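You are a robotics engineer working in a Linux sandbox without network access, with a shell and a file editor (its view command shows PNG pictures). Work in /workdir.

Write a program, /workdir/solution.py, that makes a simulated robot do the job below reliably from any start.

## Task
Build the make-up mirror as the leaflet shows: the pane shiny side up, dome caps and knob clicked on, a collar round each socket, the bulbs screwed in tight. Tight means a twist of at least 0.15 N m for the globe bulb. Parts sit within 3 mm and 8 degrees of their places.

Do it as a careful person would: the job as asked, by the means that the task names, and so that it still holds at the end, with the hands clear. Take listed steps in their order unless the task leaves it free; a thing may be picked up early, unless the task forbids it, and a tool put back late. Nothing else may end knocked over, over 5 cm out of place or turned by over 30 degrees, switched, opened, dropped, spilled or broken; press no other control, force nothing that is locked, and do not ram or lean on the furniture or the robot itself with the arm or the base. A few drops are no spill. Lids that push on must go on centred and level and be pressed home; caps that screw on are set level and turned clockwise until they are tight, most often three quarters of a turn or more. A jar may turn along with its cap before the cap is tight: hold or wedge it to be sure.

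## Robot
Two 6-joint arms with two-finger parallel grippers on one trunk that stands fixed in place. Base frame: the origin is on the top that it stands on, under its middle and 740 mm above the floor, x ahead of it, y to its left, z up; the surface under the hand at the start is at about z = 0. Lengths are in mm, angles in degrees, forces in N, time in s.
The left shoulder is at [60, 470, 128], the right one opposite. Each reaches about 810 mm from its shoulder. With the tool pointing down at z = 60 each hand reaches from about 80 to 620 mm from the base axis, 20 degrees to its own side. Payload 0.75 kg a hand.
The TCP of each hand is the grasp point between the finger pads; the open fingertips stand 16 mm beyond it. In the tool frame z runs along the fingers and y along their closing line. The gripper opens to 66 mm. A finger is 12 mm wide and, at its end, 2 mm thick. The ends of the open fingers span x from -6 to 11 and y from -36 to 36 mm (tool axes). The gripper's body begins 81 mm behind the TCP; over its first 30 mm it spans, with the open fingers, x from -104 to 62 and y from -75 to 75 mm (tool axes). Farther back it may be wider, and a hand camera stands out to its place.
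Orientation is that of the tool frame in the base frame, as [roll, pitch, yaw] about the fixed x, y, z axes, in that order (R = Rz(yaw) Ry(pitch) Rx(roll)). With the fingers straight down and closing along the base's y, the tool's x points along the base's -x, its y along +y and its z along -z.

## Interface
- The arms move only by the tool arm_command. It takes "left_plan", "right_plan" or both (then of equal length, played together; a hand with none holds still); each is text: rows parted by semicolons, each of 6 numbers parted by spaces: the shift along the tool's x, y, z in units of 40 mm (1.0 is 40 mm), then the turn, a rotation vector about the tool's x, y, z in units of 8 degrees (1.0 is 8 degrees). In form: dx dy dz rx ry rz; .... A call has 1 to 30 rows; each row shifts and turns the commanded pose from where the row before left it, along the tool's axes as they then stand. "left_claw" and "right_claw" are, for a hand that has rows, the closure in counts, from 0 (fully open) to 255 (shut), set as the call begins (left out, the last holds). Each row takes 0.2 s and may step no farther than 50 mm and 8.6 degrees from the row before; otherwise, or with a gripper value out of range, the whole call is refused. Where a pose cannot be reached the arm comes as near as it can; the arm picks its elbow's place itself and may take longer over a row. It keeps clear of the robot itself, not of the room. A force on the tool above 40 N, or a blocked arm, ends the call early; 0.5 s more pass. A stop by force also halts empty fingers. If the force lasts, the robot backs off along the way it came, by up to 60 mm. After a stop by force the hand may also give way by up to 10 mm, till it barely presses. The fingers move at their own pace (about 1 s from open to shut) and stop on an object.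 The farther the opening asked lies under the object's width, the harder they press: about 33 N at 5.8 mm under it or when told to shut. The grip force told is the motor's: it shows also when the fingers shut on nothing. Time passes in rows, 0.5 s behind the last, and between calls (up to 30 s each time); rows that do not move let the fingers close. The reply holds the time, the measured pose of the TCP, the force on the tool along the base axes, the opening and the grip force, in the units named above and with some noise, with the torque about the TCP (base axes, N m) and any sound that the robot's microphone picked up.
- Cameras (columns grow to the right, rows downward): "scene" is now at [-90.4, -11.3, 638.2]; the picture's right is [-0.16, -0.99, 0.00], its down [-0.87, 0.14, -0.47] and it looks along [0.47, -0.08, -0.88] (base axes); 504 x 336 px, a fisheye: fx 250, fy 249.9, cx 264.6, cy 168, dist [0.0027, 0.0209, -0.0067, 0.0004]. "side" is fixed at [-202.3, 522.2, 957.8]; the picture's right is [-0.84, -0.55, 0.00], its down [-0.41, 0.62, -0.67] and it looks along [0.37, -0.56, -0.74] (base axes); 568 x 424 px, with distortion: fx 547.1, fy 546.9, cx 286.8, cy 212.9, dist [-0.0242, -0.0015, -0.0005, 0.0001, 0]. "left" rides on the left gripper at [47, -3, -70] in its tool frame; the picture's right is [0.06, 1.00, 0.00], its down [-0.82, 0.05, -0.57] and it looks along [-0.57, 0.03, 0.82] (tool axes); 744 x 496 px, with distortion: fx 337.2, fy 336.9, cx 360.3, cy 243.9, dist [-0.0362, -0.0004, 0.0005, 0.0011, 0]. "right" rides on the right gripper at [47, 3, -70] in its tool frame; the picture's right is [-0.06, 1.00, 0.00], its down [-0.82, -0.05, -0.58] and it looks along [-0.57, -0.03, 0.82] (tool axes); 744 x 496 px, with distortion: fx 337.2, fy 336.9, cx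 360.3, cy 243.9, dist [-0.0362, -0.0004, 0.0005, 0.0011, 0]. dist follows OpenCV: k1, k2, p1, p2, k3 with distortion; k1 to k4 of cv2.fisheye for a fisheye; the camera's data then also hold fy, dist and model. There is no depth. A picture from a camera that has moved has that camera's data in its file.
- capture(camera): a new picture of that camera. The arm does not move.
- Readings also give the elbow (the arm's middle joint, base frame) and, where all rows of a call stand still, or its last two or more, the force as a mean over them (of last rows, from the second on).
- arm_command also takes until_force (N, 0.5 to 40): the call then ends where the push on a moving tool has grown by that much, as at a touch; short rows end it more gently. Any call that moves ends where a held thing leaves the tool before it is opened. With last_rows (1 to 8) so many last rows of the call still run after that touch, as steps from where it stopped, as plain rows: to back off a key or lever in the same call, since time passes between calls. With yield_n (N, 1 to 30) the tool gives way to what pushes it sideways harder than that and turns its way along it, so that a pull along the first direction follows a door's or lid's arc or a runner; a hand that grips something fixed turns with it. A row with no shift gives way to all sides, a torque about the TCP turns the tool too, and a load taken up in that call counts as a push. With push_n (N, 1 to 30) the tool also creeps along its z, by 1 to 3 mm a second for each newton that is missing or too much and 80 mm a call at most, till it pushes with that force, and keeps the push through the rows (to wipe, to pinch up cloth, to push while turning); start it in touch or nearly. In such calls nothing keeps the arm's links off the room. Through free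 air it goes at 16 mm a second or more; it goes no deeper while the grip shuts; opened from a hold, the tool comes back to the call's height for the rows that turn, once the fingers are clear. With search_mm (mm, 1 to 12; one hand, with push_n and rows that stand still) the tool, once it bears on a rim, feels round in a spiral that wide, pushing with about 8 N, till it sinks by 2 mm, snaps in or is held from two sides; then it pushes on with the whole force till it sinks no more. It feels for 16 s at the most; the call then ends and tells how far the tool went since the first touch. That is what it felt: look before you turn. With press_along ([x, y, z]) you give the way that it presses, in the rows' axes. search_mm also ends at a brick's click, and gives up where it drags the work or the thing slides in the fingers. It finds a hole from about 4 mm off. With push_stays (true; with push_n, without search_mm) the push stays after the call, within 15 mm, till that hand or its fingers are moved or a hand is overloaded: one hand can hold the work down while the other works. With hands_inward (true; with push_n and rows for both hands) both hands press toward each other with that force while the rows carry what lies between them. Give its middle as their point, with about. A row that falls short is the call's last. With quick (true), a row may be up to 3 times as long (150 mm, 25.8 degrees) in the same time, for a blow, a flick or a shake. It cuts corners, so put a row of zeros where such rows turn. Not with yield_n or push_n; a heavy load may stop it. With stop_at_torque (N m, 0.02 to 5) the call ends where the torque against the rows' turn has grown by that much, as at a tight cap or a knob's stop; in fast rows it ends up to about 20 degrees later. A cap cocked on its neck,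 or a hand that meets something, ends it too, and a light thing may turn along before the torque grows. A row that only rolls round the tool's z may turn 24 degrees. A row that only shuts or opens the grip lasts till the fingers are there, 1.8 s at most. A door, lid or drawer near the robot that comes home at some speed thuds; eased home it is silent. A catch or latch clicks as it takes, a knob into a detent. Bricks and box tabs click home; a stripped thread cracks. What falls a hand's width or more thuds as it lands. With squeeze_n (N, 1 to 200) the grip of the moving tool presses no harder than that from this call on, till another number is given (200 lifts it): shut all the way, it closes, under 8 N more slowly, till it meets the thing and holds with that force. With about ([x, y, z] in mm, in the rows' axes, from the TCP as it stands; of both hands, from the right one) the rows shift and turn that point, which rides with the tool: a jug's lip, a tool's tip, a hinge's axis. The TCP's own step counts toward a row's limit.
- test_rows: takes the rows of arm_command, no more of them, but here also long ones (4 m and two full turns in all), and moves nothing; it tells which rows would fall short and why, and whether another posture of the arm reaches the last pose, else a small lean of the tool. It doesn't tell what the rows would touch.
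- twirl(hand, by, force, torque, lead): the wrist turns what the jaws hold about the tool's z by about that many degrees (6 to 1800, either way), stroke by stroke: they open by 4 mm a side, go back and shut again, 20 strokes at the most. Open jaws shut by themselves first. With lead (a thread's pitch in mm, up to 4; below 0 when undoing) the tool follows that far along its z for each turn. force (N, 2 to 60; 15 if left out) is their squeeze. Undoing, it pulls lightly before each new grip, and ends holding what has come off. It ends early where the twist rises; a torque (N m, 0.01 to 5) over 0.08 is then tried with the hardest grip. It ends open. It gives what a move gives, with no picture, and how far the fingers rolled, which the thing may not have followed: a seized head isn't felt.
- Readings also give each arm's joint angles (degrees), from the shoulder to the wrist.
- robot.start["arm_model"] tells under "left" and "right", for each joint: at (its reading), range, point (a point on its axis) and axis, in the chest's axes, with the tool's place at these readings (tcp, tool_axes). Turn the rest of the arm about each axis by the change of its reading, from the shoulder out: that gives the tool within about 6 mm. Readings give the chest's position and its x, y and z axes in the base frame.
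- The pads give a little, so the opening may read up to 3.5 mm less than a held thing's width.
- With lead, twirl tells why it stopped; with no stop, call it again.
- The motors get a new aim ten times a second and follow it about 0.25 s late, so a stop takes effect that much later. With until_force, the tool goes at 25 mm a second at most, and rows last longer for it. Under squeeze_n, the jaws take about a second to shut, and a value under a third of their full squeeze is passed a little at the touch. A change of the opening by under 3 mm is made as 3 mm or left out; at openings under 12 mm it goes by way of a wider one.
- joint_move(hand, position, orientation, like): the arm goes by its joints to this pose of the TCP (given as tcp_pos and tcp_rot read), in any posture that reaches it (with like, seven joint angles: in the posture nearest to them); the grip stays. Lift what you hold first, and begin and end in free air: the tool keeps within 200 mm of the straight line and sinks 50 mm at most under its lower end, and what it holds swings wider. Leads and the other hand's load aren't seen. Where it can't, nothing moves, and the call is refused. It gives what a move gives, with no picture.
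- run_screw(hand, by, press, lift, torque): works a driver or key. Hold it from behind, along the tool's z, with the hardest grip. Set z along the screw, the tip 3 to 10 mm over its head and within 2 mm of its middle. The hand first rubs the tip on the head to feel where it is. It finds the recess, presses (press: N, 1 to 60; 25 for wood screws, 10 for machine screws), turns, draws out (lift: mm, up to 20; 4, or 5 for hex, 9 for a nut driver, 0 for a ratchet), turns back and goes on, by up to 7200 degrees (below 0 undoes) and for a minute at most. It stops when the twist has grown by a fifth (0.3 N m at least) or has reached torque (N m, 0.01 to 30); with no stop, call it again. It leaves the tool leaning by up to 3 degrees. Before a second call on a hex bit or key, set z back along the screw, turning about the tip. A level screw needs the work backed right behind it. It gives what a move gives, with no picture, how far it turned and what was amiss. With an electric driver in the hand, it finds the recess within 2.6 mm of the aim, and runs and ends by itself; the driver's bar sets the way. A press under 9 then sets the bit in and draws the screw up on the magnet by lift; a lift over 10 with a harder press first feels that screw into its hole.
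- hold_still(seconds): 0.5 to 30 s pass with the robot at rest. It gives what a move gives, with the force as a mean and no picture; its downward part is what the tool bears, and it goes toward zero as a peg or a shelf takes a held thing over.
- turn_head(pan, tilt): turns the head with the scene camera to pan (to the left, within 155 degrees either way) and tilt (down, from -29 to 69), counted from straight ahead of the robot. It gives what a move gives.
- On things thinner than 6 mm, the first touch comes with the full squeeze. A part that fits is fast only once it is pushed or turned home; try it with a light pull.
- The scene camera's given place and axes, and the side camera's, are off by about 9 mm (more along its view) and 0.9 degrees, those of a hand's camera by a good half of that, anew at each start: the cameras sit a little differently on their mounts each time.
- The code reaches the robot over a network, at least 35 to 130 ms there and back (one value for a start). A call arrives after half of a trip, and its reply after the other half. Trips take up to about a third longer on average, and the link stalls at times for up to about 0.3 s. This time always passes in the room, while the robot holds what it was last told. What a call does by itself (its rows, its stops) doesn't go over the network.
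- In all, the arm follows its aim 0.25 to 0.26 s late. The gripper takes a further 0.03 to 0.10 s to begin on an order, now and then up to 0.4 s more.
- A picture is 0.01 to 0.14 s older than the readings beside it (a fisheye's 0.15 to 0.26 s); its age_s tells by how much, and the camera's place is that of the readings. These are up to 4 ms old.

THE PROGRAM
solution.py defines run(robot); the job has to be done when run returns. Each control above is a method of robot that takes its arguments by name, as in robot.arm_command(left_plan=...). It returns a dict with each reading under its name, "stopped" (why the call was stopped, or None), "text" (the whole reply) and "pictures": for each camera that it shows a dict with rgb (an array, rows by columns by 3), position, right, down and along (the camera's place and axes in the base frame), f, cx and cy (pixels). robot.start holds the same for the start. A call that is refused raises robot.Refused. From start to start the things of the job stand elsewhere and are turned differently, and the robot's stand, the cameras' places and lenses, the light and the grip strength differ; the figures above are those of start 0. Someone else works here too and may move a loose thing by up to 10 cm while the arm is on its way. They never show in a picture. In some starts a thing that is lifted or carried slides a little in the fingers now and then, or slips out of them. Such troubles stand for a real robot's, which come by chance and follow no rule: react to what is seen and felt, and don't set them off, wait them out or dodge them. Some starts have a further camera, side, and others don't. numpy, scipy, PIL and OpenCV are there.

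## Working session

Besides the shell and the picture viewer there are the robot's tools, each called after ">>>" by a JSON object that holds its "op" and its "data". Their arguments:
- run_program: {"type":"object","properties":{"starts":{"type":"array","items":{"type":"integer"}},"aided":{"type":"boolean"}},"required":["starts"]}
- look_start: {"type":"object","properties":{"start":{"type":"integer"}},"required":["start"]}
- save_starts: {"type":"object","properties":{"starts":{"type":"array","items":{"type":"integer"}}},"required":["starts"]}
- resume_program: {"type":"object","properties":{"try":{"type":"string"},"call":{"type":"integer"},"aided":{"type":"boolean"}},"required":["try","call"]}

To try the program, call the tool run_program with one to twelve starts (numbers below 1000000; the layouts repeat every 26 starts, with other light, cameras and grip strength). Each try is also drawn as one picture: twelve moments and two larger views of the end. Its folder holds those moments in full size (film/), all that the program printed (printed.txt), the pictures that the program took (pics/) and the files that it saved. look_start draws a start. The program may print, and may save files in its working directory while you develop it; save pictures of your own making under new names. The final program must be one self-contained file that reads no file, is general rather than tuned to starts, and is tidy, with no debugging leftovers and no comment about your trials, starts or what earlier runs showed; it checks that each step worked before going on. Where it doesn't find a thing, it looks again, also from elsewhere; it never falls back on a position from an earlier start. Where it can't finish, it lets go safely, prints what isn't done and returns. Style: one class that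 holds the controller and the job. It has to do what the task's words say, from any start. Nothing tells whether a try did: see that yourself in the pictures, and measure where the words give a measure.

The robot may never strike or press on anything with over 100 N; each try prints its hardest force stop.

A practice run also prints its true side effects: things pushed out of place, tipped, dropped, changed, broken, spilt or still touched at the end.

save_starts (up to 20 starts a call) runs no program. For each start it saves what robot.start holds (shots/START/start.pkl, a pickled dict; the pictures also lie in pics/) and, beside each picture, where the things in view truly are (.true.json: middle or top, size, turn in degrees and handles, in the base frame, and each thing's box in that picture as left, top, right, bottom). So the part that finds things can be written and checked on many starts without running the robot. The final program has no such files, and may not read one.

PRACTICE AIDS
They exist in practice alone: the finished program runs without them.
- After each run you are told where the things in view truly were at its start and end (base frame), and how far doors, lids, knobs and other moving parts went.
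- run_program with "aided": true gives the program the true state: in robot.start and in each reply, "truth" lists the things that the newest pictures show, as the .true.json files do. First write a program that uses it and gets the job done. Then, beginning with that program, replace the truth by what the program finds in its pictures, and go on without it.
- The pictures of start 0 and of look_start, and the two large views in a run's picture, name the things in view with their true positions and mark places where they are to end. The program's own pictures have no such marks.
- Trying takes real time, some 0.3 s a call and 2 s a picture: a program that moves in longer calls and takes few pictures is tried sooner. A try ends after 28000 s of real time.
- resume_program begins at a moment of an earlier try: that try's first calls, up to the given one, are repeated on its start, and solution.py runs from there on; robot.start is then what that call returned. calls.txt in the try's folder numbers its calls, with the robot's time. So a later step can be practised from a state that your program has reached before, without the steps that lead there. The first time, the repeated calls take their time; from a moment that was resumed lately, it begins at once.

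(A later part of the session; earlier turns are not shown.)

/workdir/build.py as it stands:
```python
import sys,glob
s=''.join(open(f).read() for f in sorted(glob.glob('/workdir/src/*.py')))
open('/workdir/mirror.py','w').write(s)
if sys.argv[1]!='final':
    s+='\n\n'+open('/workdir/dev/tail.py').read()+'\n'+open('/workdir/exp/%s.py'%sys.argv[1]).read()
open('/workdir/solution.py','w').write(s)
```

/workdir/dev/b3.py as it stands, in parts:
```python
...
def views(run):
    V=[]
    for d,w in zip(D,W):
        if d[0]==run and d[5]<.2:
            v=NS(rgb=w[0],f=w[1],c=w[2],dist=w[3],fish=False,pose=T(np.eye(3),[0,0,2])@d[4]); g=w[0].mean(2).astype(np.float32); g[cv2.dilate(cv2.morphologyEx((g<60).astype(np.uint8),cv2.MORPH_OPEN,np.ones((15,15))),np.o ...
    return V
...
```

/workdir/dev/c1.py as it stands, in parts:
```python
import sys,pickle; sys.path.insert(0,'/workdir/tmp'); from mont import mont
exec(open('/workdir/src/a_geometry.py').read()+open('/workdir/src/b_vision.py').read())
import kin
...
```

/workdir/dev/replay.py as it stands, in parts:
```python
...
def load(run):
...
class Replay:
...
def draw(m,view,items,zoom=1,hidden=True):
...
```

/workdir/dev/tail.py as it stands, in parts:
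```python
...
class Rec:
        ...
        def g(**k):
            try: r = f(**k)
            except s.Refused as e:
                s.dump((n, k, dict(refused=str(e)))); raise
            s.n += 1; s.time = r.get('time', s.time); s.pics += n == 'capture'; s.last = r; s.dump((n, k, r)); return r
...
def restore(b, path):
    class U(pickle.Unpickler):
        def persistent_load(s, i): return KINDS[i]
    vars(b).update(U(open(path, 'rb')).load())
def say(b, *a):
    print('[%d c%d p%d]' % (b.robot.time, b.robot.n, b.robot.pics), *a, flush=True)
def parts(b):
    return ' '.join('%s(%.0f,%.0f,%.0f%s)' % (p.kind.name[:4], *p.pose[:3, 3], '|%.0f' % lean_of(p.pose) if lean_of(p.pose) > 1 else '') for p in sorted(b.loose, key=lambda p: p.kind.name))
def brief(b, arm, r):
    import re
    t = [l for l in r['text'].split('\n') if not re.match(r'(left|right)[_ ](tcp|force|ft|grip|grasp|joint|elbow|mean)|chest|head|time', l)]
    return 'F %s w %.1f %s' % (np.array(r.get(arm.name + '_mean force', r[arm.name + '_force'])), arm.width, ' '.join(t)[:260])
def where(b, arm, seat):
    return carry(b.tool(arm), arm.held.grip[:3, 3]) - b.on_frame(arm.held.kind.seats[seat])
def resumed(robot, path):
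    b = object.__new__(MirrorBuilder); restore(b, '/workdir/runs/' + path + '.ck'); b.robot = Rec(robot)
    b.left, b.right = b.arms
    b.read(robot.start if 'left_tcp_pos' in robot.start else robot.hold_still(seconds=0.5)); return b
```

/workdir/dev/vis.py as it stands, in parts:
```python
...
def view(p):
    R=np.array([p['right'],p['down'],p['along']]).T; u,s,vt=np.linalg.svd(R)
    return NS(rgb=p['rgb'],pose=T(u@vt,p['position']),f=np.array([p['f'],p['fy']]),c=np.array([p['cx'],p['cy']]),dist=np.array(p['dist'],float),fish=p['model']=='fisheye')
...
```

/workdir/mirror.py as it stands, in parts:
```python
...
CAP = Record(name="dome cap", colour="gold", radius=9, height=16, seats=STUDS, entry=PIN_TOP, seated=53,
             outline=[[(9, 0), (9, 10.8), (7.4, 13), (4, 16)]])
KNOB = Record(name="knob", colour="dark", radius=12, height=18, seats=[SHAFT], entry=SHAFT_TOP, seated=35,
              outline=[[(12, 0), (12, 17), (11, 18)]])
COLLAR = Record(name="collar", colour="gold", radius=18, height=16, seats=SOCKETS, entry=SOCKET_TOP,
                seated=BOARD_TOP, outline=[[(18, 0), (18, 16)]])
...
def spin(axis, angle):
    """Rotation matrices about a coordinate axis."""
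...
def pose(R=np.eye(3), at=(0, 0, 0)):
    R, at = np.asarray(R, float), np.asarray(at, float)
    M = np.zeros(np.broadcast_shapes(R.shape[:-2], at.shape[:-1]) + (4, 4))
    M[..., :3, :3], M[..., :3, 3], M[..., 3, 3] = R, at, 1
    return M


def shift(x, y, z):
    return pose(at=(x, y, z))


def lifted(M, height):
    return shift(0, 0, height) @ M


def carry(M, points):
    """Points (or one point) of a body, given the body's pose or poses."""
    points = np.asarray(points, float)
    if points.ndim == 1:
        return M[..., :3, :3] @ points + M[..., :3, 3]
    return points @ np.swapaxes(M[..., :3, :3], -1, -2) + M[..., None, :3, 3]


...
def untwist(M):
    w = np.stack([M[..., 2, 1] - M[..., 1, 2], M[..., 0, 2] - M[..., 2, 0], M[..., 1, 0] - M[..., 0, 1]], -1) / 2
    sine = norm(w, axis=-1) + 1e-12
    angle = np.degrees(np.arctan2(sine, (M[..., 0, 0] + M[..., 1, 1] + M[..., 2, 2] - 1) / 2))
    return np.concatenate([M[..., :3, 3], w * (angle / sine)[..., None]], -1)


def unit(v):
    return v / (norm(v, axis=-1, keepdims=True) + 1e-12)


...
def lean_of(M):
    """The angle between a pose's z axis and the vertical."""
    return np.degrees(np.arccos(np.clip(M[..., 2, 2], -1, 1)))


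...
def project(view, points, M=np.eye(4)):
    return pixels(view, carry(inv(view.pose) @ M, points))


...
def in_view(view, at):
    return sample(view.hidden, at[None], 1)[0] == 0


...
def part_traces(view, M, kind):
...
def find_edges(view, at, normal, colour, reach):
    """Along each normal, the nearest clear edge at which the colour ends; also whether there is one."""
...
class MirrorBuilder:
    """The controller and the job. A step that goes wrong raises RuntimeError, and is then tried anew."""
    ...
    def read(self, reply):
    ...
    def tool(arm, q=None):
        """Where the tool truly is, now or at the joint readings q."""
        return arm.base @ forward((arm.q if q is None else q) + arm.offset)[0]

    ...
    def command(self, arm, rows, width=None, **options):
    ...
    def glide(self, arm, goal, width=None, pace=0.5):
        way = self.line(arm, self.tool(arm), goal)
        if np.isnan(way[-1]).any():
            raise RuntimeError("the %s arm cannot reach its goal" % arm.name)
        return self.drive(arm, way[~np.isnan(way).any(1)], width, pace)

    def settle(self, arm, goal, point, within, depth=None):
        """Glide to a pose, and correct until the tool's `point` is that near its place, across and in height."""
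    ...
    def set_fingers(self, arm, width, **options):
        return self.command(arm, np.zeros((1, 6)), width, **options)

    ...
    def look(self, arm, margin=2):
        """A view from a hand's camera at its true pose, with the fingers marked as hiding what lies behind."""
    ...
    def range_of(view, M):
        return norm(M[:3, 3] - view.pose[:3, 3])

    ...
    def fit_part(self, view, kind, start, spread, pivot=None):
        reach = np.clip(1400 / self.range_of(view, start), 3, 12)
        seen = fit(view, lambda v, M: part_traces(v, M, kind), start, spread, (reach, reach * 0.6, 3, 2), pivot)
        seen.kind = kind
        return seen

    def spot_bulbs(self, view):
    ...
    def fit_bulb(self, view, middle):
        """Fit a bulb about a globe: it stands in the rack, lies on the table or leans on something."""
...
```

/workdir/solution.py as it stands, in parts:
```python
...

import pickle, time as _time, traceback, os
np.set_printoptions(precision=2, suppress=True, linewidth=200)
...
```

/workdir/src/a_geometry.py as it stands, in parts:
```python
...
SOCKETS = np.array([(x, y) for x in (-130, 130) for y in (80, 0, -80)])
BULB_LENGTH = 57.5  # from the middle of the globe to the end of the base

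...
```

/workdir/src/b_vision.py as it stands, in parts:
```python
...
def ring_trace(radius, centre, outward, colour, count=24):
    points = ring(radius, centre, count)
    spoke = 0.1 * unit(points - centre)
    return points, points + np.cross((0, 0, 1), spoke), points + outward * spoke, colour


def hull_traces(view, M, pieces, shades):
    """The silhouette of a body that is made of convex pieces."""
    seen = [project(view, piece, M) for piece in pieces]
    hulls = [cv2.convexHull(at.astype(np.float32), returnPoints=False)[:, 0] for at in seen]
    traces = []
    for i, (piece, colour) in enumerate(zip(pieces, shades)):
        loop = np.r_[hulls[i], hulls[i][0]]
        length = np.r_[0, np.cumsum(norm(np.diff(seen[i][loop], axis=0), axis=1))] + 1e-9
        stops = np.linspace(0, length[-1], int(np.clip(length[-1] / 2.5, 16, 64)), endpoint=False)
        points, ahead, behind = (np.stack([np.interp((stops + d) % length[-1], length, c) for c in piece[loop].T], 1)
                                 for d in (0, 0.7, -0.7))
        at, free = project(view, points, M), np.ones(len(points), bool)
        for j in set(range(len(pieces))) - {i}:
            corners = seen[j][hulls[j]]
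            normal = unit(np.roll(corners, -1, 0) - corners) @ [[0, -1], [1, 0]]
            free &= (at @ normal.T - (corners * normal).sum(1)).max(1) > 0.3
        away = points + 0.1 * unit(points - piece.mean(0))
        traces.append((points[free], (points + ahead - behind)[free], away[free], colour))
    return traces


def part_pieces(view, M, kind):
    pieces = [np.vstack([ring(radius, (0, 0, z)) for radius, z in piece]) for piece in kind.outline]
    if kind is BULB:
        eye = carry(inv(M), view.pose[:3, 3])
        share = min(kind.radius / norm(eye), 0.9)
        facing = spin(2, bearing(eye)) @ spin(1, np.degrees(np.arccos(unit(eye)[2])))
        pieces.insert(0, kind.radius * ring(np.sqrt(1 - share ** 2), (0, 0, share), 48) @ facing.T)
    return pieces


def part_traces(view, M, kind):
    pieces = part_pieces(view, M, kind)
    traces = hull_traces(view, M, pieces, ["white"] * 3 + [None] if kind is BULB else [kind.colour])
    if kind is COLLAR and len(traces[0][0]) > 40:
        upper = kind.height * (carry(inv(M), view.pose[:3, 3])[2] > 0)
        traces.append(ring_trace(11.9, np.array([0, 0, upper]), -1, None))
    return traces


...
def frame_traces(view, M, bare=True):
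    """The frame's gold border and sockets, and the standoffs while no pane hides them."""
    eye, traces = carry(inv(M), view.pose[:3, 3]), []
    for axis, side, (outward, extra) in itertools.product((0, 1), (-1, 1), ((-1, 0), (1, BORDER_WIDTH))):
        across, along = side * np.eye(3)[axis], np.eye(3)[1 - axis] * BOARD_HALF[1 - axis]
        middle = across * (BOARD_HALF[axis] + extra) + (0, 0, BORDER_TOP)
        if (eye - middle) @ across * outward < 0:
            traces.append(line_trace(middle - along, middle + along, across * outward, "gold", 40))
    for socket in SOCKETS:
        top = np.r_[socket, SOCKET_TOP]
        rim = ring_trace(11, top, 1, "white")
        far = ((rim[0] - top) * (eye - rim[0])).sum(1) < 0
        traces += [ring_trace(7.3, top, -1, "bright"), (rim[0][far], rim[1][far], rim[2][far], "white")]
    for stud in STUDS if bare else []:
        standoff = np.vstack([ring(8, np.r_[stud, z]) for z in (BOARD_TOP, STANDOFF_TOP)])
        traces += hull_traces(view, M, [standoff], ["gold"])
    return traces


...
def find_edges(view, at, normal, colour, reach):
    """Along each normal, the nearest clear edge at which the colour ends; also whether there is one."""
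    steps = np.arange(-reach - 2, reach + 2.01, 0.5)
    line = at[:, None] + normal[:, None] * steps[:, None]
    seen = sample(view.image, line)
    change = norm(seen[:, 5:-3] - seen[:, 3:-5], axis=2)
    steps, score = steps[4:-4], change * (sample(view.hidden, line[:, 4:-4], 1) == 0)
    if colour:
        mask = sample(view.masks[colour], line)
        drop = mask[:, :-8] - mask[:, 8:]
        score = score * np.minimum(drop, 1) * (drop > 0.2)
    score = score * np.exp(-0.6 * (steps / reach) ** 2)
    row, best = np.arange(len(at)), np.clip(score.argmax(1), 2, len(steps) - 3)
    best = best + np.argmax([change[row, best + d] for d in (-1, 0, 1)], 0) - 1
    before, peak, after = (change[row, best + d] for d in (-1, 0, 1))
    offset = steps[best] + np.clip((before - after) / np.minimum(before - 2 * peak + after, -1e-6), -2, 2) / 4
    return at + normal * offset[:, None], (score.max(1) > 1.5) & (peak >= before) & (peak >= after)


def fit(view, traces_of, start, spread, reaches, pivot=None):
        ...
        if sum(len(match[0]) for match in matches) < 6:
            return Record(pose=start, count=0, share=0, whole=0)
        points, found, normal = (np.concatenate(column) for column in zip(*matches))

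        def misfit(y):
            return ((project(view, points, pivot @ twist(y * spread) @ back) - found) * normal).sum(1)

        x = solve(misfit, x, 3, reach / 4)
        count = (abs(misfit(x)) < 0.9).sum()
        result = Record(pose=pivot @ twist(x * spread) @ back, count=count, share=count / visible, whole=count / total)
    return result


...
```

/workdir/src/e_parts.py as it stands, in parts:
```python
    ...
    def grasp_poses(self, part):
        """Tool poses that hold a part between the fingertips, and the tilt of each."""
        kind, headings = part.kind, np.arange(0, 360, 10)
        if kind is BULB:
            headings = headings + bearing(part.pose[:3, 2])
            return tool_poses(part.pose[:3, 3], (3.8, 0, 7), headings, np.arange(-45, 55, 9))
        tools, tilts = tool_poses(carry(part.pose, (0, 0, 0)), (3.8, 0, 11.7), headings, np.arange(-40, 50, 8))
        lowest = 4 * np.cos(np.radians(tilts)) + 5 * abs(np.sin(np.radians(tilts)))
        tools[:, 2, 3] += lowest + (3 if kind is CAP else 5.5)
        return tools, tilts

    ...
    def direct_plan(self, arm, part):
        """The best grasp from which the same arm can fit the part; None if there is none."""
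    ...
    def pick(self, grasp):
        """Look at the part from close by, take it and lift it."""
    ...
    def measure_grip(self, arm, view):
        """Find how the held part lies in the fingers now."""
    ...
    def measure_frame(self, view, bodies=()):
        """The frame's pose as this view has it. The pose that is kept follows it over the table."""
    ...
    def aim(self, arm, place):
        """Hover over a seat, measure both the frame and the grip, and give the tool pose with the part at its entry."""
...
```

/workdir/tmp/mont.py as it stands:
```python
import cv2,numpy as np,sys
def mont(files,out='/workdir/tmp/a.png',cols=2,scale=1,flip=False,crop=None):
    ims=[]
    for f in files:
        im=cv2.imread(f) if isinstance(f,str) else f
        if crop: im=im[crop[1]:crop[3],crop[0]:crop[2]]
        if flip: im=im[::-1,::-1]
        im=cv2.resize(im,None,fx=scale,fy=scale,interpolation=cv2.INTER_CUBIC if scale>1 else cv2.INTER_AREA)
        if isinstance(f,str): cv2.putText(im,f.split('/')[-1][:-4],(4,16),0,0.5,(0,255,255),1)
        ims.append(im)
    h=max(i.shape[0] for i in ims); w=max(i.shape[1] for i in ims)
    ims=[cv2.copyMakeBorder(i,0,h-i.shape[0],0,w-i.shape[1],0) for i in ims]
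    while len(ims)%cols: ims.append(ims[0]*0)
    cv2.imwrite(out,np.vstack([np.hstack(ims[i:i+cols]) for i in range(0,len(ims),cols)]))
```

>>> {"op": "resume_program", "data": {"try": "012_start6", "call": 148}}

```text
start 6: the program ran to its end; ended at 317 s after 55 calls; force stops 0; side effects: none; picture: runs/013_start6/film.png
truly, at the start (base frame, mm): mirror frame middle [345.0, 50.0, 31.0], turned -90.0 degrees; mirror pane middle [415.0, 349.0, 33.0], turned -74.0 degrees; socket collar middle [86.0, -333.0, 8.0], turned -109.0 degrees; socket collar middle [256.0, -173.0, 8.0], turned -25.0 degrees; socket collar middle [159.0, -312.0, 8.0], turned -91.0 degrees; socket collar middle [82.0, -105.0, 8.0], turned 63.0 degrees; socket collar middle [220.0, -270.0, 8.0], turned 169.0 degrees; socket collar middle [268.0, -442.0, 8.0], turned -78.0 degrees; dome cap middle [124.0, 303.0, 8.0], turned 8.0 degrees; dome cap middle [358.0, 253.0, 8.0], turned -151.0 degrees; dome cap middle [530.0, 171.0, 8.0], turned -19.0 degrees; dome cap middle [330.0, 486.0, 8.0], turned -158.0 degrees; dimmer knob middle [507.0, 251.0, 9.0], turned -17.0 degrees; globe bulb middle [321.0, -215.0, 18.0], turned -114.0 degrees; globe bulb middle [625.0, -304.0, 18.0], turned 107.0 degrees; globe bulb middle [96.0, -238.0, 18.0], turned -73.0 degrees
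truly, at the end (base frame, mm): mirror frame middle [342.0, 47.0, 31.0], turned -91.0 degrees; mirror pane middle [415.0, 349.0, 33.0], turned -74.0 degrees; socket collar middle [86.0, -333.0, 8.0], turned -109.0 degrees; socket collar middle [257.0, -78.0, 53.0], turned -16.0 degrees; socket collar middle [159.0, -312.0, 8.0], turned -91.0 degrees; socket collar middle [82.0, -105.0, 8.0], turned 63.0 degrees; socket collar middle [220.0, -270.0, 8.0], turned 169.0 degrees; socket collar middle [268.0, -442.0, 8.0], turned -78.0 degrees; dome cap middle [124.0, 303.0, 8.0], turned 8.0 degrees; dome cap middle [358.0, 253.0, 8.0], turned -151.0 degrees; dome cap middle [530.0, 171.0, 8.0], turned -19.0 degrees; dome cap middle [290.0, 115.0, 61.0], turned 141.0 degrees; dimmer knob middle [244.0, 50.0, 44.0], turned -67.0 degrees; globe bulb middle [321.0, -215.0, 18.0], turned -114.0 degrees; globe bulb middle [625.0, -304.0, 18.0], turned 107.0 degrees; globe bulb middle [96.0, -238.0, 18.0], turned -73.0 degrees
2 F [ 4.5  4.3 -0.6] w 43.4  [0.01, -0.12, 0.07]
[246 c11 p1]  roll [  0.11   0.04 102.25] -2 F [7.7 8.3 0.5] w 43.4  [-0.05, 0.11, 0.09]
[248 c12 p1]  roll [  0.05  -2.15 101.6 ] 78 F [10.5  9.7  0.3] w 43.4  [-0.33, 0.08, 0.08]
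[251 c13 p1]  roll [ -0.64  -1.96 101.09] 158 F [5.9 4.7 0. ] w 43.4  [-0.31, 0.41, 0.06]
[252 c14 p1] opened [ -0.54  -2.07 100.98] 157.6 [-0.02, 0.1, 0.04]
[252 c15 p2] open globe [-0.39 -1.61 97.1 ] 36 0.56
[265 c23 p2] gripped [ -0.26  -0.64 102.19] -161.42216673134988 F [ 5.62  5.62 -0.03] w 43.5  12.7 [0.06, 0.07, 0.03]
[267 c24 p2]  roll [ -0.86  -1.04 101.87] -82 F [3.6 2.7 0.7] w 43.5  [-0.2, -0.02, 0.05]
[269 c25 p2]  roll [ -0.96  -1.02 101.08] -2 F [15.6 16.5  2.7] w 43.5  [-0.26, 0.23, 0.04]
[272 c26 p2]  roll [ -0.96  -1.11 100.67] 78 F [5.1 6.3 0.4] w 43.5  [-0.28, -0.02, 0.05]
[274 c27 p2]  roll [ -1.15  -1.4  100.38] 158 F [15.5 15.3  3.7] w 43.5  [-0.29, 0.28, 0.09]
[276 c28 p2] opened [ -1.05  -1.4  100.58] 158.0 [0.06, 0.03, -0.02]
[276 c29 p3] open globe [-1.59 -2.62 94.61] 38 0.59
[286 c35 p3] gripped [-2.51 -2.09 99.09] -161.7471329823543 F [5.02 4.72 0.2 ] w 43.5  12.9 [0.13, 0.35, 0.02]
[288 c36 p3]  roll [-3.65 -1.17 98.8 ] -82 F [-5.9 -5.9  0.1] w 43.5  [0.18, -0.31, 0.09]
[290 c37 p3]  roll [-2.83 -1.86 97.99] -2 F [6.5 6.3 0.3] w 43.5  [-0.53, 0.01, 0.05]
[292 c38 p3]  roll [-2.29 -3.87 97.43] 78 F [6.2 5.7 2.2] w 43.5  [-0.11, -0.09, 0.05]
[294 c39 p3]  roll [-3.58 -4.07 96.81] 158 F [0.7 0.9 1.9] w 43.5  [-0.03, 0.01, 0.05]
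[296 c40 p3] opened [-3.58 -4.07 96.91] 158.1 [0.03, 0.04, -0.04]
[296 c41 p4] open globe [-3.36 -3.88 92.26] 37 0.58
[304 c45 p4] gripped [-4.1  -3.24 96.05] -162.5547087766995 F [7.08 7.72 0.49] w 43.4  15.6 [-0.21, 0.22, -0.03]
[306 c46 p4]  roll [-5.03 -2.72 95.36] -83 F [0.4 1.9 0.2] w 43.4  [0.08, -0.09, 0.09]
[308 c47 p4]  roll [-4.31 -3.01 94.87] -3 F [3.8 5.3 0.1] w 43.4  [-0.04, -0.14, 0.05]
[310 c48 p4]  roll [-4.5  -3.81 94.53] 26 F [-2.3 -1.6  0.2] w 43.4 stopped in row 4 (right hand): the torque grew by the amount asked; the commanded pose is now the measured one [-0.1, 0.06, -0.33]
[311 c49 p4]  more 26.5 F [-2.12 -2.57  0.09] w 43.4  [0.11, -0.08, -0.02]
[313 c50 p4]  more 26.6 F [-3.08 -3.75 -0.03] w 43.4  [0.17, -0.11, 0.31]
[314 c51 p4]  more 28.4 F [-4.08 -5.14  0.33] w 43.4  [0.22, -0.17, 0.37]
[315 c52 p4] opened [-4.5  -3.81 94.63] 30.2 [0.11, -0.11, 0.02]
[315 c53 p5] open globe [-5.16 -3.51 90.82] 57 0.89
[317 c55 p6] end globe [-5.27 -3.63 90.88] 61 0.95
```

```bash
cd /workdir
cat > dev/d3.py <<'E'
import sys; sys.path.insert(0,'/workdir/dev')
from replay import *
import mirror as m
src=open('/workdir/dev/tail.py').read(); exec(src, vars(m))
ims=[]
for run,n in (('012_start6',129),('012_start17',121)):
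    L=load(run); R=Replay(run); b=m.MirrorBuilder(R); m.restore(b,f'/workdir/runs/{run}/prep.ck')
    while L[n][0]!='capture': n+=1
    b.read(L[n-1][2]); R.n=n-1
    arm=b.right; v=b.look(arm); print(m.parts(b), v.tool[:3,3])
    part=min((p for p in b.loose if p.kind is m.BULB),key=lambda p:np.linalg.norm(p.pose[:2,3]-m.carry(v.tool,(0,0,50))[:2]))
    s=b.fit_bulb(v,part.pose[:3,3]); print(part.pose[:3,3],s.pose[:3,3],m.lean_of(s.pose),s.count,s.share,s.whole, b.range_of(v,s.pose))
    print([ (x.kind.name,x.pose[:3,3],x.share,x.whole) for x in b.spot_bulbs(v)])
    ims.append(draw(m,v,[(lambda v,M:m.part_traces(v,M,m.BULB),s.pose,(0,0,255))],1))
    ims.append(cv2.cvtColor((v.masks['white']*255).astype(np.uint8),8))
mont(ims)
E
python dev/d3.py
```

```text
bulb(640,-319,21|70) bulb(530,-481,20|71) bulb(473,-398,21|69) bulb(321,-313,22|70) bulb(338,-201,21|104) bulb(102,-227,21|70) coll(90,-108,-0) coll(279,-446,-1) coll(169,-316,-0) coll(230,-273,-0) coll(98,-338,-0) coll(266,-176,-0) dome(333,485,-0) dome(127,299,-0) dome(535,172,-0) knob(514,248,-0) [ 304.62 -281.07   63.77]
[ 321.35 -312.6    21.96] [ 320.04 -311.67   22.65] 73.97078660433019 62 0.5794392523364486 0.5794392523364486 138.16370776075982
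[('bulb', array([ 320.08, -311.66,   22.52]), np.float64(0.9142857142857143), np.float64(0.9142857142857143))]
bulb(286,-233,23|71) bulb(569,-349,21|68) bulb(313,-374,23|70) bulb(294,-482,21|69) bulb(394,-318,65) bulb(626,-474,20|75) coll(264,-267,-0) coll(125,-200,-0) coll(238,-346,-1) coll(430,-502,-0) coll(156,-282,-0) coll(202,-442,-0) dome(159,135,-0) dome(131,270,-0) dome(259,373,-0) dome(127,6,-0) knob(186,460,-0) [ 421.81 -319.92  112.38]
[ 393.64 -318.26   65.26] [ 394.61 -317.41   65.28] 2.102177046221479 59 0.59 0.59 125.09597509330133
[]
```

View /workdir/tmp/a.png

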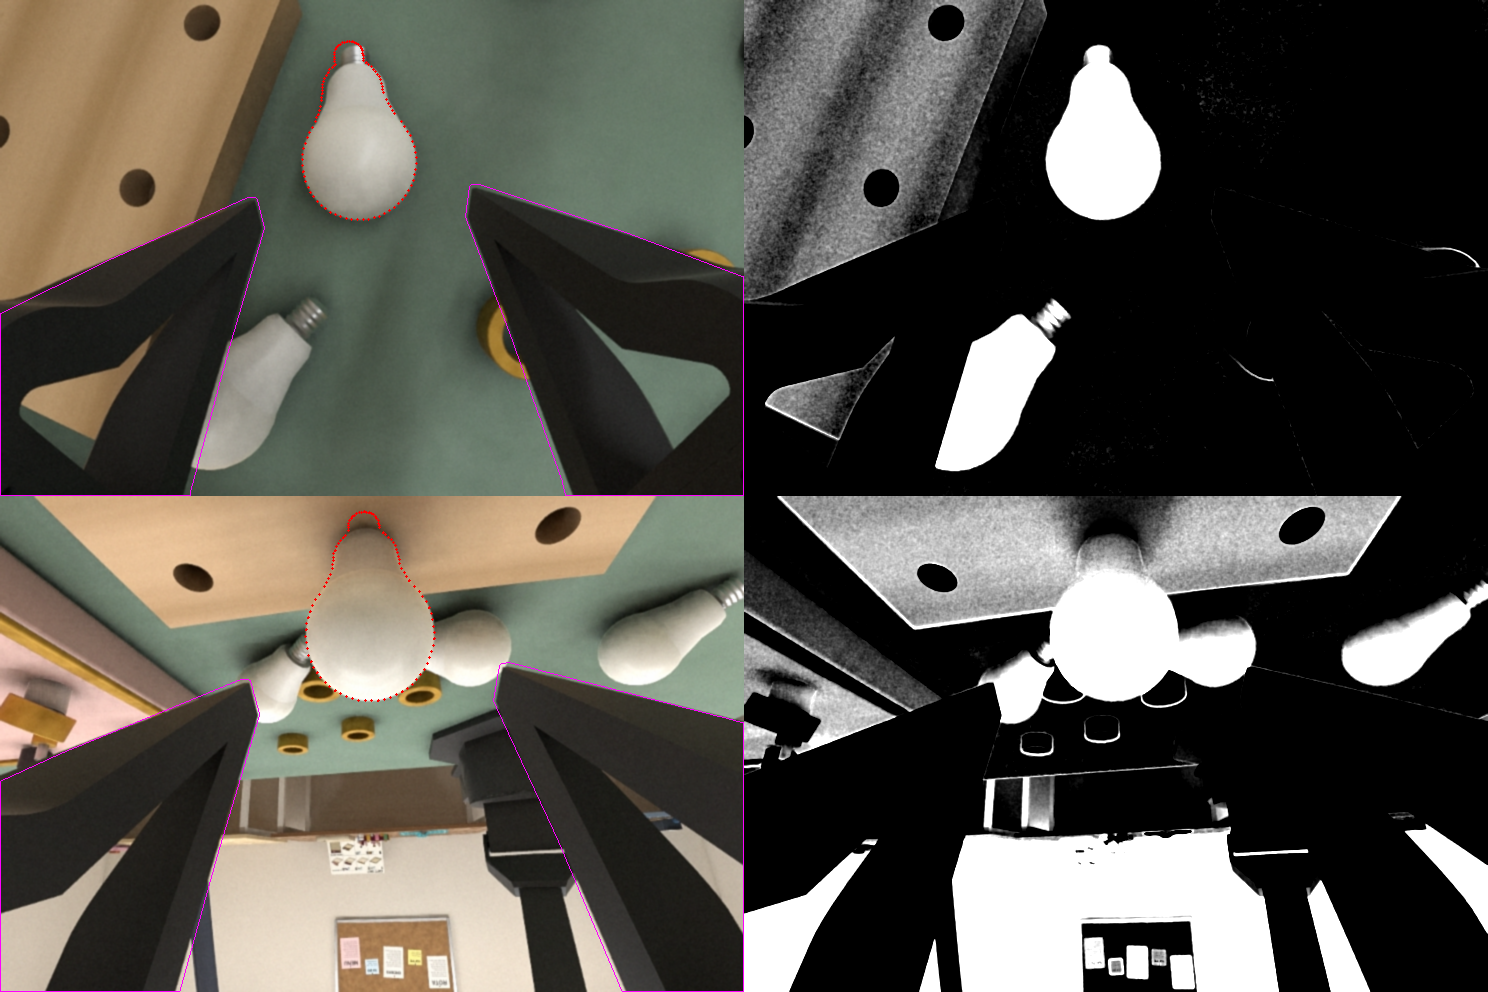

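```bash
cd /workdir && python - <<'E'
s=open('src/e_parts.py').read()
s=s.replace("lowest + (3 if kind is CAP else 5.5)","lowest + (4.5 if kind is KNOB else 3)")
open('src/e_parts.py','w').write(s)
E
cat > exp/search.py <<'E'
def run(robot):
    b = resumed(robot, '012_start17/prep'); arm = b.right; kind = COLLAR
    try:
        for off in ((2, 0), (-2, 0), (-2.5, 1.5), (0, 0)):
            plans = [p for part in b.loose if part.kind is kind for p in [b.direct_plan(arm, part)] if p]
            p = min(plans, key=lambda p: p.cost); seat = p.place.seat
            b.pick(p.grasp); entry = b.aim(arm, p.place); pt = arm.held.grip[:3, 3]
            say(b, 'tilt %.0f' % (180 - lean_of(p.grasp.tool)), 'seat', seat, 'grip', pt, arm.held.grip[:3, 2], 'x', entry[:3, 0])
            entry = entry @ shift(*off, 0)
            b.settle(arm, lifted(entry, 1.5), pt, 0.5, 1.0); say(b, 'above', where(b, arm, seat))
            down = [float(v) for v in -b.tool(arm)[2, :3]]
            r = b.command(arm, np.zeros((5, 6)), push_n=4, press_along=down, search_mm=4)
            say(b, 'searched', where(b, arm, seat), brief(b, arm, r)); v = b.look(arm); b.measure_grip(arm, v); f0 = b.frame; b.measure_frame(v)
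            say(b, 'grip', arm.held.grip[:3, 3], arm.held.grip[:3, 2], 'frame moved', untwist(inv(f0) @ b.frame))
            if where(b, arm, seat)[2] > 36:
                r = b.command(arm, np.zeros((10, 6)), push_n=3, press_along=down); say(b, 'pushed', where(b, arm, seat), brief(b, arm, r))
            r = b.set_fingers(arm, 2 * kind.radius + 12); say(b, 'opened', where(b, arm, seat))
            arm.held = None; b.glide(arm, b.tool(arm) @ shift(0, 0, -40)); b.look(arm); b.fitted.append(Record(kind=kind, seat=seat))
    except Exception: traceback.print_exc()
E
python build.py search
```

```text
(no output)
```

>>> {"op": "resume_program", "data": {"try": "012_start17", "call": 52}}

```text
start 17: the program ran to its end; ended at 132 s after 24 calls; force stops 0; side effects: vm collar3 is still touched; picture: runs/014_start17/film.png
truly, at the start (base frame, mm): mirror frame middle [338.0, 16.0, 31.0], turned -90.0 degrees; mirror pane middle [383.0, 312.0, 33.0], turned -91.0 degrees; socket collar middle [429.0, -504.0, 8.0], turned -123.0 degrees; socket collar middle [238.0, -347.0, 8.0], turned -74.0 degrees; socket collar middle [201.0, -444.0, 8.0], turned 105.0 degrees; socket collar middle [156.0, -284.0, 8.0], turned -143.0 degrees; socket collar middle [126.0, -201.0, 8.0], turned 23.0 degrees; socket collar middle [264.0, -268.0, 8.0], turned 159.0 degrees; dome cap middle [131.0, 269.0, 8.0], turned 37.0 degrees; dome cap middle [259.0, 370.0, 8.0], turned 57.0 degrees; dome cap middle [126.0, 7.0, 8.0], turned -104.0 degrees; dome cap middle [159.0, 132.0, 8.0], turned 144.0 degrees; dimmer knob middle [187.0, 460.0, 9.0], turned 24.0 degrees; globe bulb middle [552.0, -346.0, 18.0], turned 163.0 degrees; globe bulb middle [393.0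, -320.0, 48.0], turned -90.0 degrees; globe bulb middle [303.0, -497.0, 18.0], turned -50.0 degrees
truly, at the end (base frame, mm): mirror frame middle [338.0, 17.0, 31.0], turned -90.0 degrees; mirror pane middle [383.0, 312.0, 33.0], turned -91.0 degrees; socket collar middle [338.0, -113.0, 40.0], turned -64.0 degrees; socket collar middle [238.0, -347.0, 8.0], turned -74.0 degrees; socket collar middle [201.0, -444.0, 8.0], turned 105.0 degrees; socket collar middle [258.0, -114.0, 82.0], turned -145.0 degrees; socket collar middle [126.0, -201.0, 8.0], turned 23.0 degrees; socket collar middle [264.0, -268.0, 8.0], turned 159.0 degrees; dome cap middle [131.0, 269.0, 8.0], turned 37.0 degrees; dome cap middle [259.0, 370.0, 8.0], turned 57.0 degrees; dome cap middle [126.0, 7.0, 8.0], turned -104.0 degrees; dome cap middle [159.0, 132.0, 8.0], turned 144.0 degrees; dimmer knob middle [187.0, 460.0, 9.0], turned 24.0 degrees; globe bulb middle [552.0, -346.0, 18.0], turned 163.0 degrees; globe bulb middle [393.0, -320.0, 48.0], turned -90.0 degrees; globe bulb middle [303.0, -497.0, 18.0], turned -50.0 degrees
[99 c8 p2] tilt 0 seat 4 grip [ 4.88  0.1  17.8 ] [-0.01  0.   -1.  ] x [-0.   -1.   -0.01]
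[103 c11 p2] above [-0.04 -1.9  51.07]
[117 c12 p2] searched [-0.87  0.01 30.95] F [ 0.82 -0.11  6.71] w 34.8 the right tool went since the first touch: [-3.8, -2.1, -18.7] stopped in row 5 (right hand): it sank and bears again, or is held from two sides; the commanded pose is now the measured one
[117 c13 p3] grip [ 5.31  0.06 17.38] [-0.06 -0.01 -1.  ] frame moved [-0.08 -0.47  0.    0.    0.    0.01]
[118 c14 p3] opened [ 0.64  0.58 30.46]
Traceback (most recent call last):
  File "solution.py", line 1267, in run
    b.pick(p.grasp); entry = b.aim(arm, p.place); pt = arm.held.grip[:3, 3]
                             ~~~~~^^^^^^^^^^^^^^
  File "solution.py", line 1193, in aim
    held = self.measure_grip(arm, view)
  File "solution.py", line 1172, in measure_grip
    raise RuntimeError("the %s is not seen well in the fingers" % held.kind.name)
RuntimeError: the collar is not seen well in the fingers
```

```bash
cd /workdir && cat > dev/d4.py <<'E'
import sys; sys.path.insert(0,'/workdir/dev')
from replay import *
import mirror as m
src=open('/workdir/dev/tail.py').read(); exec(src, vars(m))
ims=[]
def get(run,ck,n,armname):
    L=load(run); R=Replay(run); b=object.__new__(m.MirrorBuilder); m.restore(b,f'/workdir/runs/{ck}.ck'); b.robot=R
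    if n<0: n=max(i for i,e in enumerate(L) if e[0]=='capture')
    while L[n][0]!='capture': n+=1
    b.read(L[n-1][2]); R.n=n-1; arm=getattr(b,armname); return b,arm,b.look(arm)
def show(v,tr,M):
    im=cv2.resize(np.clip(v.image[...,::-1]-6,0,255).astype(np.uint8),None,fx=2,fy=2,interpolation=cv2.INTER_CUBIC)
    for points,ahead,away,colour in tr(v,M):
        if not len(points): continue
        at=m.project(v,points,M); normal=m.unit(m.project(v,ahead,M)-at)@[[0,-1],[1,0]]; normal*=np.sign((normal*(m.project(v,away,M)-at)).sum(1))[:,None]
        f,c=m.find_edges(v,at,normal,colour,2); d=((f-at)*normal).sum(1); free=m.in_view(v,at)
        for a,dd,cc,fr in zip(at,d,c,free):
            if fr: cv2.circle(im,tuple(int(x*2+.5) for x in a),2,(255,0,0) if not cc else (0,255,0) if abs(dd)<.9 else (0,0,255),-1)
    return im
if __name__=='__main__':
    b,arm,v=get('014_start17','012_start17/prep',-1,'right')
    st=v.tool@m.pose(m.spin(1,180),(3.8,0,18.7)); pv=m.pose(v.tool[:3,:3],m.carry(st,(0,0,8)))
    s=b.fit_part(v,m.COLLAR,st,(2,.5,2,1,3,0),pv); print((np.linalg.inv(v.tool)@s.pose)[:3,2:].T,s.share)
    ims.append(show(v,lambda v,M:m.part_traces(v,M,m.COLLAR),s.pose)[100:700,400:1100])
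    b,arm,v=get('012_start6','012_start6/prep',135,'right')
    st=v.tool@m.pose(m.spin(1,218),(3.8,0,7)); pv=m.pose(v.tool[:3,:3],st[:3,3])
    s=b.fit_part(v,m.BULB,st,(3,.7,3,6,10,6),pv); print((np.linalg.inv(v.tool)@s.pose)[:3,2:].T,s.share)
    ims.append(show(v,lambda v,M:m.part_traces(v,M,m.BULB),s.pose)[0:700,400:1100])
    mont(ims)
E
python dev/d4.py
```

```text
[[ 0.16 -0.   -0.99]
 [ 2.81  0.19 18.58]] 0.42028985507246375
[[-0.57  0.01 -0.82]
 [ 4.96 -0.21  6.  ]] 0.6161616161616161
```

View /workdir/tmp/a.png

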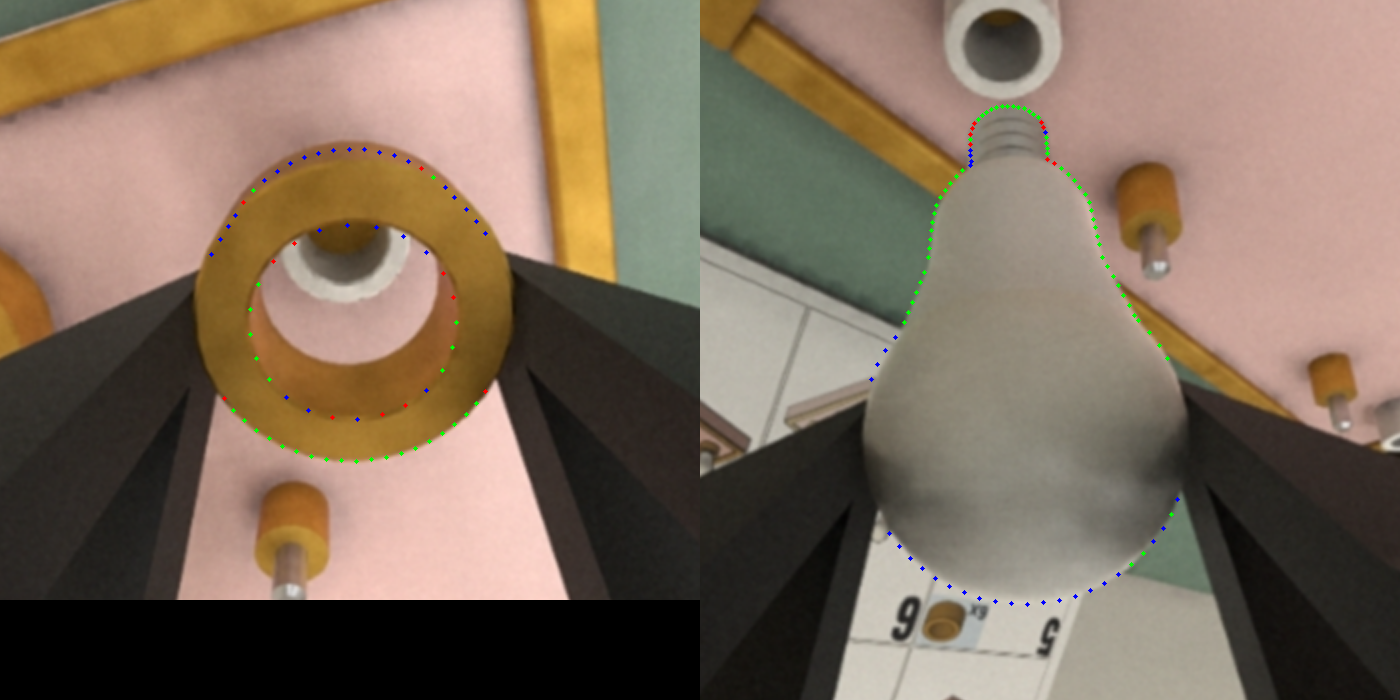

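```bash
cd /workdir && cat > dev/h.py <<'E'
"""harness: b,views = play(run, until=call)  -- replays a run with its own (or the current) code"""
import sys,types,io,contextlib,re; sys.path.insert(0,'/workdir/dev')
from replay import *
from numpy.linalg import inv,norm
def play(run,stop=None,current=False,quiet=True,hook=None):
    src=open(f'/workdir/runs/{run}/solution.py').read()
    if current: src=open('/workdir/mirror.py').read()+'\n'+(src[src.index('import pickle, time as _time'):] if 'import pickle, time as _time' in src else '')
    m=types.ModuleType('m'); exec(compile(src,'sol','exec'),vars(m)); R=Replay(run,stop); m.Rec=lambda r:r; m.checkpoint=lambda b,n:None
    box=m.Record(views=[],b=None,m=m,R=R)
    look=m.MirrorBuilder.look
    def look2(s,arm,*a,**k):
        v=look(s,arm,*a,**k); box.b=s; v.n=R.n; v.file=R.file; v.arm=arm; v.grip=arm.held and arm.held.grip.copy(); v.frame=s.frame; box.views=box.views[-3:]+[v]; return v
    m.MirrorBuilder.look=look2
    if hook: hook(m,box)
    with contextlib.redirect_stdout(io.StringIO() if quiet else sys.stdout),contextlib.redirect_stderr(io.StringIO() if quiet else sys.stderr):
        try: m.run(R)
        except End as e: box.end=str(e)
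    return box
def show(m,v,items,zoom=2,reach=2,around=None,size=300):
    im=cv2.resize(np.clip(v.image[...,::-1]-6,0,255).astype(np.uint8),None,fx=zoom,fy=zoom,interpolation=cv2.INTER_CUBIC)
    for tr,M in items:
      for points,ahead,away,colour in tr(v,M):
        if not len(points): continue
        at=m.project(v,points,M); normal=m.unit(m.project(v,ahead,M)-at)@[[0,-1],[1,0]]; normal*=np.sign((normal*(m.project(v,away,M)-at)).sum(1))[:,None]
        f,c=m.find_edges(v,at,normal,colour,reach); d=((f-at)*normal).sum(1); free=m.in_view(v,at)
        for a,dd,cc,fr in zip(at,d,c,free):
            if fr: cv2.circle(im,tuple(int(x*zoom+(zoom-1)/2+.5) for x in a),2 if zoom>1 else 1,(255,0,0) if not cc else (0,255,0) if abs(dd)<.9 else (0,0,255),-1)
    if around is not None:
        c=(m.project(v,np.asarray(around,float))*zoom).astype(int); im=im[max(c[1]-size,0):c[1]+size,max(c[0]-size,0):c[0]+size]
    return im
E
cat > dev/d5.py <<'E'
from h import *
x=play('014_start17'); m,b,v=x.m,x.b,x.views[-1]; print(v.grip)
st=v.tool@v.grip; pv=m.pose(v.tool[:3,:3],m.carry(st,(0,0,8))); ims=[]
for sp in (3,10):
    s=b.fit_part(v,m.COLLAR,st,(2,.5,2,1,sp,0),pv); print((inv(v.tool)@s.pose)[:3,2:].T,s.share)
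    ims.append(show(m,v,[(lambda v,M:m.part_traces(v,M,m.COLLAR),s.pose)],around=s.pose[:3,3],size=220))
mont(ims)
E
cd dev && python d5.py
```

```text
[[-0.17 -0.98  0.15  3.81]
 [-0.99  0.17 -0.    0.01]
 [-0.02 -0.14 -0.99 18.8 ]
 [ 0.    0.    0.    1.  ]]
[[ 0.22 -0.   -0.98]
 [ 2.66  0.16 18.3 ]] 0.5362318840579711
[[ 0.24 -0.   -0.97]
 [ 2.3   0.22 18.41]] 0.5652173913043478
```

View /workdir/tmp/a.png

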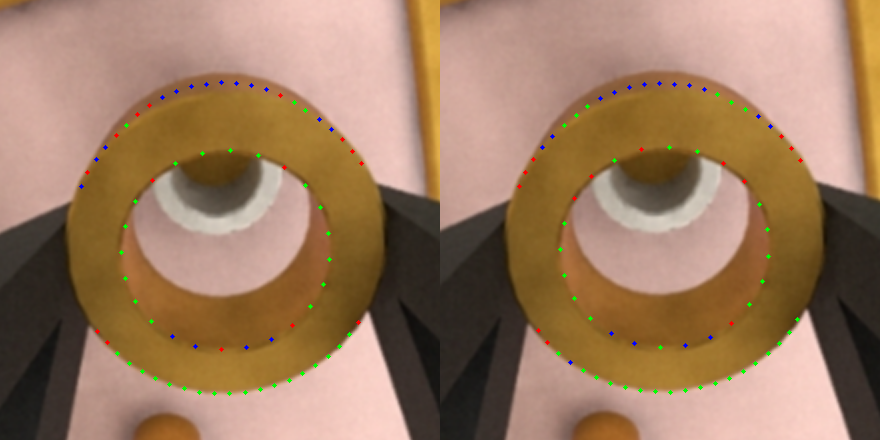

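```bash
cd /workdir && python - <<'E'
s=open('src/b_vision.py').read()
s=s.replace("""        drop = mask[:, :-8] - mask[:, 8:]
        score = score * np.minimum(drop, 1) * (drop > 0.2)
""","""        score = score * np.clip(0.25 + mask[:, :-8] - mask[:, 8:], 0, 1)
""")
s=s.replace('''"""Along each normal, the nearest clear edge at which the colour ends; also whether there is one."""''','''"""Along each normal, the nearest clear edge, by preference one where the colour ends; also whether there is one."""''')
s=s.replace("""        upper = kind.height * (carry(inv(M), view.pose[:3, 3])[2] > 0)
        traces.append(ring_trace(12.5, np.array([0, 0, upper]), -1, None))
""".replace('12.5','11.9'),"""        eye = carry(inv(M), view.pose[:3, 3])
        near, far = (kind.height, 0) if eye[2] > 0 else (0, kind.height)
        mouth, end = (ring_trace(COLLAR_BORE, np.array([0, 0, z]), -1, "gold", 32) for z in (near, far))
        through = norm((end[0] + (eye - end[0]) * (near - far) / (eye[2] - far))[:, :2], axis=1) < COLLAR_BORE - 1
        traces += [mouth, some(end, through)]
""")
s=s.replace("""def hull_traces(""","""def some(trace, chosen):
    return trace[0][chosen], trace[1][chosen], trace[2][chosen], trace[3]


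def hull_traces(""")
s=s.replace("(rim[0][far], rim[1][far], rim[2][far], \"white\")]","some(rim, far)]")
s=s.replace("traces.append((points[free], (points + ahead - behind)[free], away[free], colour))","traces.append(some((points, points + ahead - behind, away, colour), free))")
s=s.replace("""        count = (abs(misfit(x)) < 0.9).sum()
""","""        count = (abs(misfit(x)) < np.maximum(0.9, 110 / norm(carry(inv(view.pose) @ M, points), axis=1))).sum()
""")
open('src/b_vision.py','w').write(s)
s=open('src/a_geometry.py').read()
s=s.replace("BULB_LENGTH = 57.5 ","COLLAR_BORE = 11.9\nBULB_LENGTH = 57.5 ")
open('src/a_geometry.py','w').write(s)
E
python build.py search; cd dev; cat > d6.py <<'E'
from h import *
def hook(m,box):
    B=m.MirrorBuilder; g=B.measure_grip; f=B.measure_frame; o=B.observe
    def g2(s,arm,v):
        try: r=g(s,arm,v); box.out.append('grip %s %s %s %d %.2f'%(arm.held.kind.name,arm.held.grip[:3,3],arm.held.grip[:3,2],r.count,r.share)); return r
        except RuntimeError as e: box.out.append(str(e)); raise
    def f2(s,v,bd=()): r=f(s,v,bd); box.out.append(' frame %s %d %.2f'%(r.pose[:3,3],r.count,r.share)); return r
    B.measure_grip=g2; B.measure_frame=f2; box.out=[]
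    m.checkpoint=lambda b,n: box.out.append(m.parts(b))
for run in ('014_start17','012_start6','012_start17'):
  for cur in (False,True):
    x=play(run,current=cur,hook=hook); print(run,cur,getattr(x,'end',''));print('\n'.join(x.out))
E
python d6.py
```

```text
014_start17 False 
grip collar [ 4.88  0.1  17.8 ] [-0.01  0.   -1.  ] 45 0.65
 frame [339.56  18.87  -0.  ] 269 0.80
grip collar [ 5.31  0.06 17.38] [-0.06 -0.01 -1.  ] 42 0.60
 frame [339.09  18.95   0.19] 140 0.88
the collar is not seen well in the fingers
014_start17 True end
grip collar [ 4.89  0.12 17.7 ] [-0.01 -0.   -1.  ] 77 0.86
 frame [339.57  18.89   0.  ] 284 0.84
grip collar [ 5.09  0.1  17.51] [-0.01 -0.01 -1.  ] 75 0.82
 frame [339.09  18.94   0.19] 146 0.92
grip collar [ 4.31  0.09 17.03] [ 0.14  0.   -0.99] 79 0.86
 frame [339.42  19.25   0.31] 164 0.90
012_start6 False 
bulb(640,-319,21|70) bulb(530,-481,20|71) bulb(473,-398,21|69) bulb(321,-313,22|70) bulb(338,-201,21|104) bulb(102,-227,21|70) coll(90,-108,-0) coll(279,-446,-1) coll(169,-316,-0) coll(230,-273,-0) coll(98,-338,-0) coll(266,-176,-0) dome(333,485,-0) dome(127,299,-0) dome(535,172,-0) knob(514,248,-0)
grip dome cap [ 4.7   0.25 16.27] [-0.01 -0.   -1.  ] 27 0.73
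 frame [351.86  47.66   0.24] 144 0.80
grip knob [ 4.07  0.18 20.29] [-0.    0.01 -1.  ] 31 0.78
 frame [351.8   47.31   0.22] 183 0.76
grip collar [ 4.95 -0.06 19.08] [-0.01 -0.01 -1.  ] 42 0.60
 frame [350.65  48.74   0.13] 82 0.93
grip bulb [ 4.7  -0.1   6.39] [-0.57  0.01 -0.82] 60 0.62
 frame [351.16  47.97  -0.36] 194 0.85
bulb(640,-319,21|70) bulb(530,-481,20|71) bulb(473,-398,21|69) bulb(338,-201,21|104) bulb(102,-227,21|70) coll(90,-108,-0) coll(279,-446,-1) coll(169,-316,-0) coll(230,-273,-0) coll(98,-338,-0) dome(127,299,-0) dome(535,172,-0)
012_start6 True diverged at 92: arm_command vs capture
bulb(640,-319,21|70) bulb(530,-481,20|70) bulb(473,-398,21|69) bulb(321,-313,22|70) bulb(338,-201,21|104) bulb(102,-227,21|70) coll(90,-108,-0) coll(279,-446,-1) coll(169,-316,-1) coll(230,-273,-0) coll(98,-338,-0) coll(266,-176,-0) dome(334,485,-0) dome(128,299,-0) dome(535,172,-0) knob(514,248,-0)
grip dome cap [ 4.71  0.24 16.25] [-0.01 -0.   -1.  ] 34 0.92
 frame [351.9   47.59   0.23] 158 0.88
012_start17 False 
bulb(286,-233,23|71) bulb(569,-349,21|68) bulb(313,-374,23|70) bulb(294,-482,21|69) bulb(394,-318,65) bulb(626,-474,20|75) coll(264,-267,-0) coll(125,-200,-0) coll(238,-346,-1) coll(430,-502,-0) coll(156,-282,-0) coll(202,-442,-0) dome(159,135,-0) dome(131,270,-0) dome(259,373,-0) dome(127,6,-0) knob(186,460,-0)
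grip dome cap [ 3.92 -0.01 17.13] [-0.01  0.   -1.  ] 29 0.81
 frame [338.89  18.28   0.21] 152 0.77
grip knob [-3.54 -0.04 21.85] [ 0.62  0.   -0.78] 29 0.67
 frame [339.35  18.37   0.22] 71 0.76
grip collar [ 3.2   0.07 20.42] [-0.01  0.   -1.  ] 46 0.65
 frame [339.51  18.75   0.09] 266 0.80
012_start17 True diverged at 18: arm_command vs capture
```

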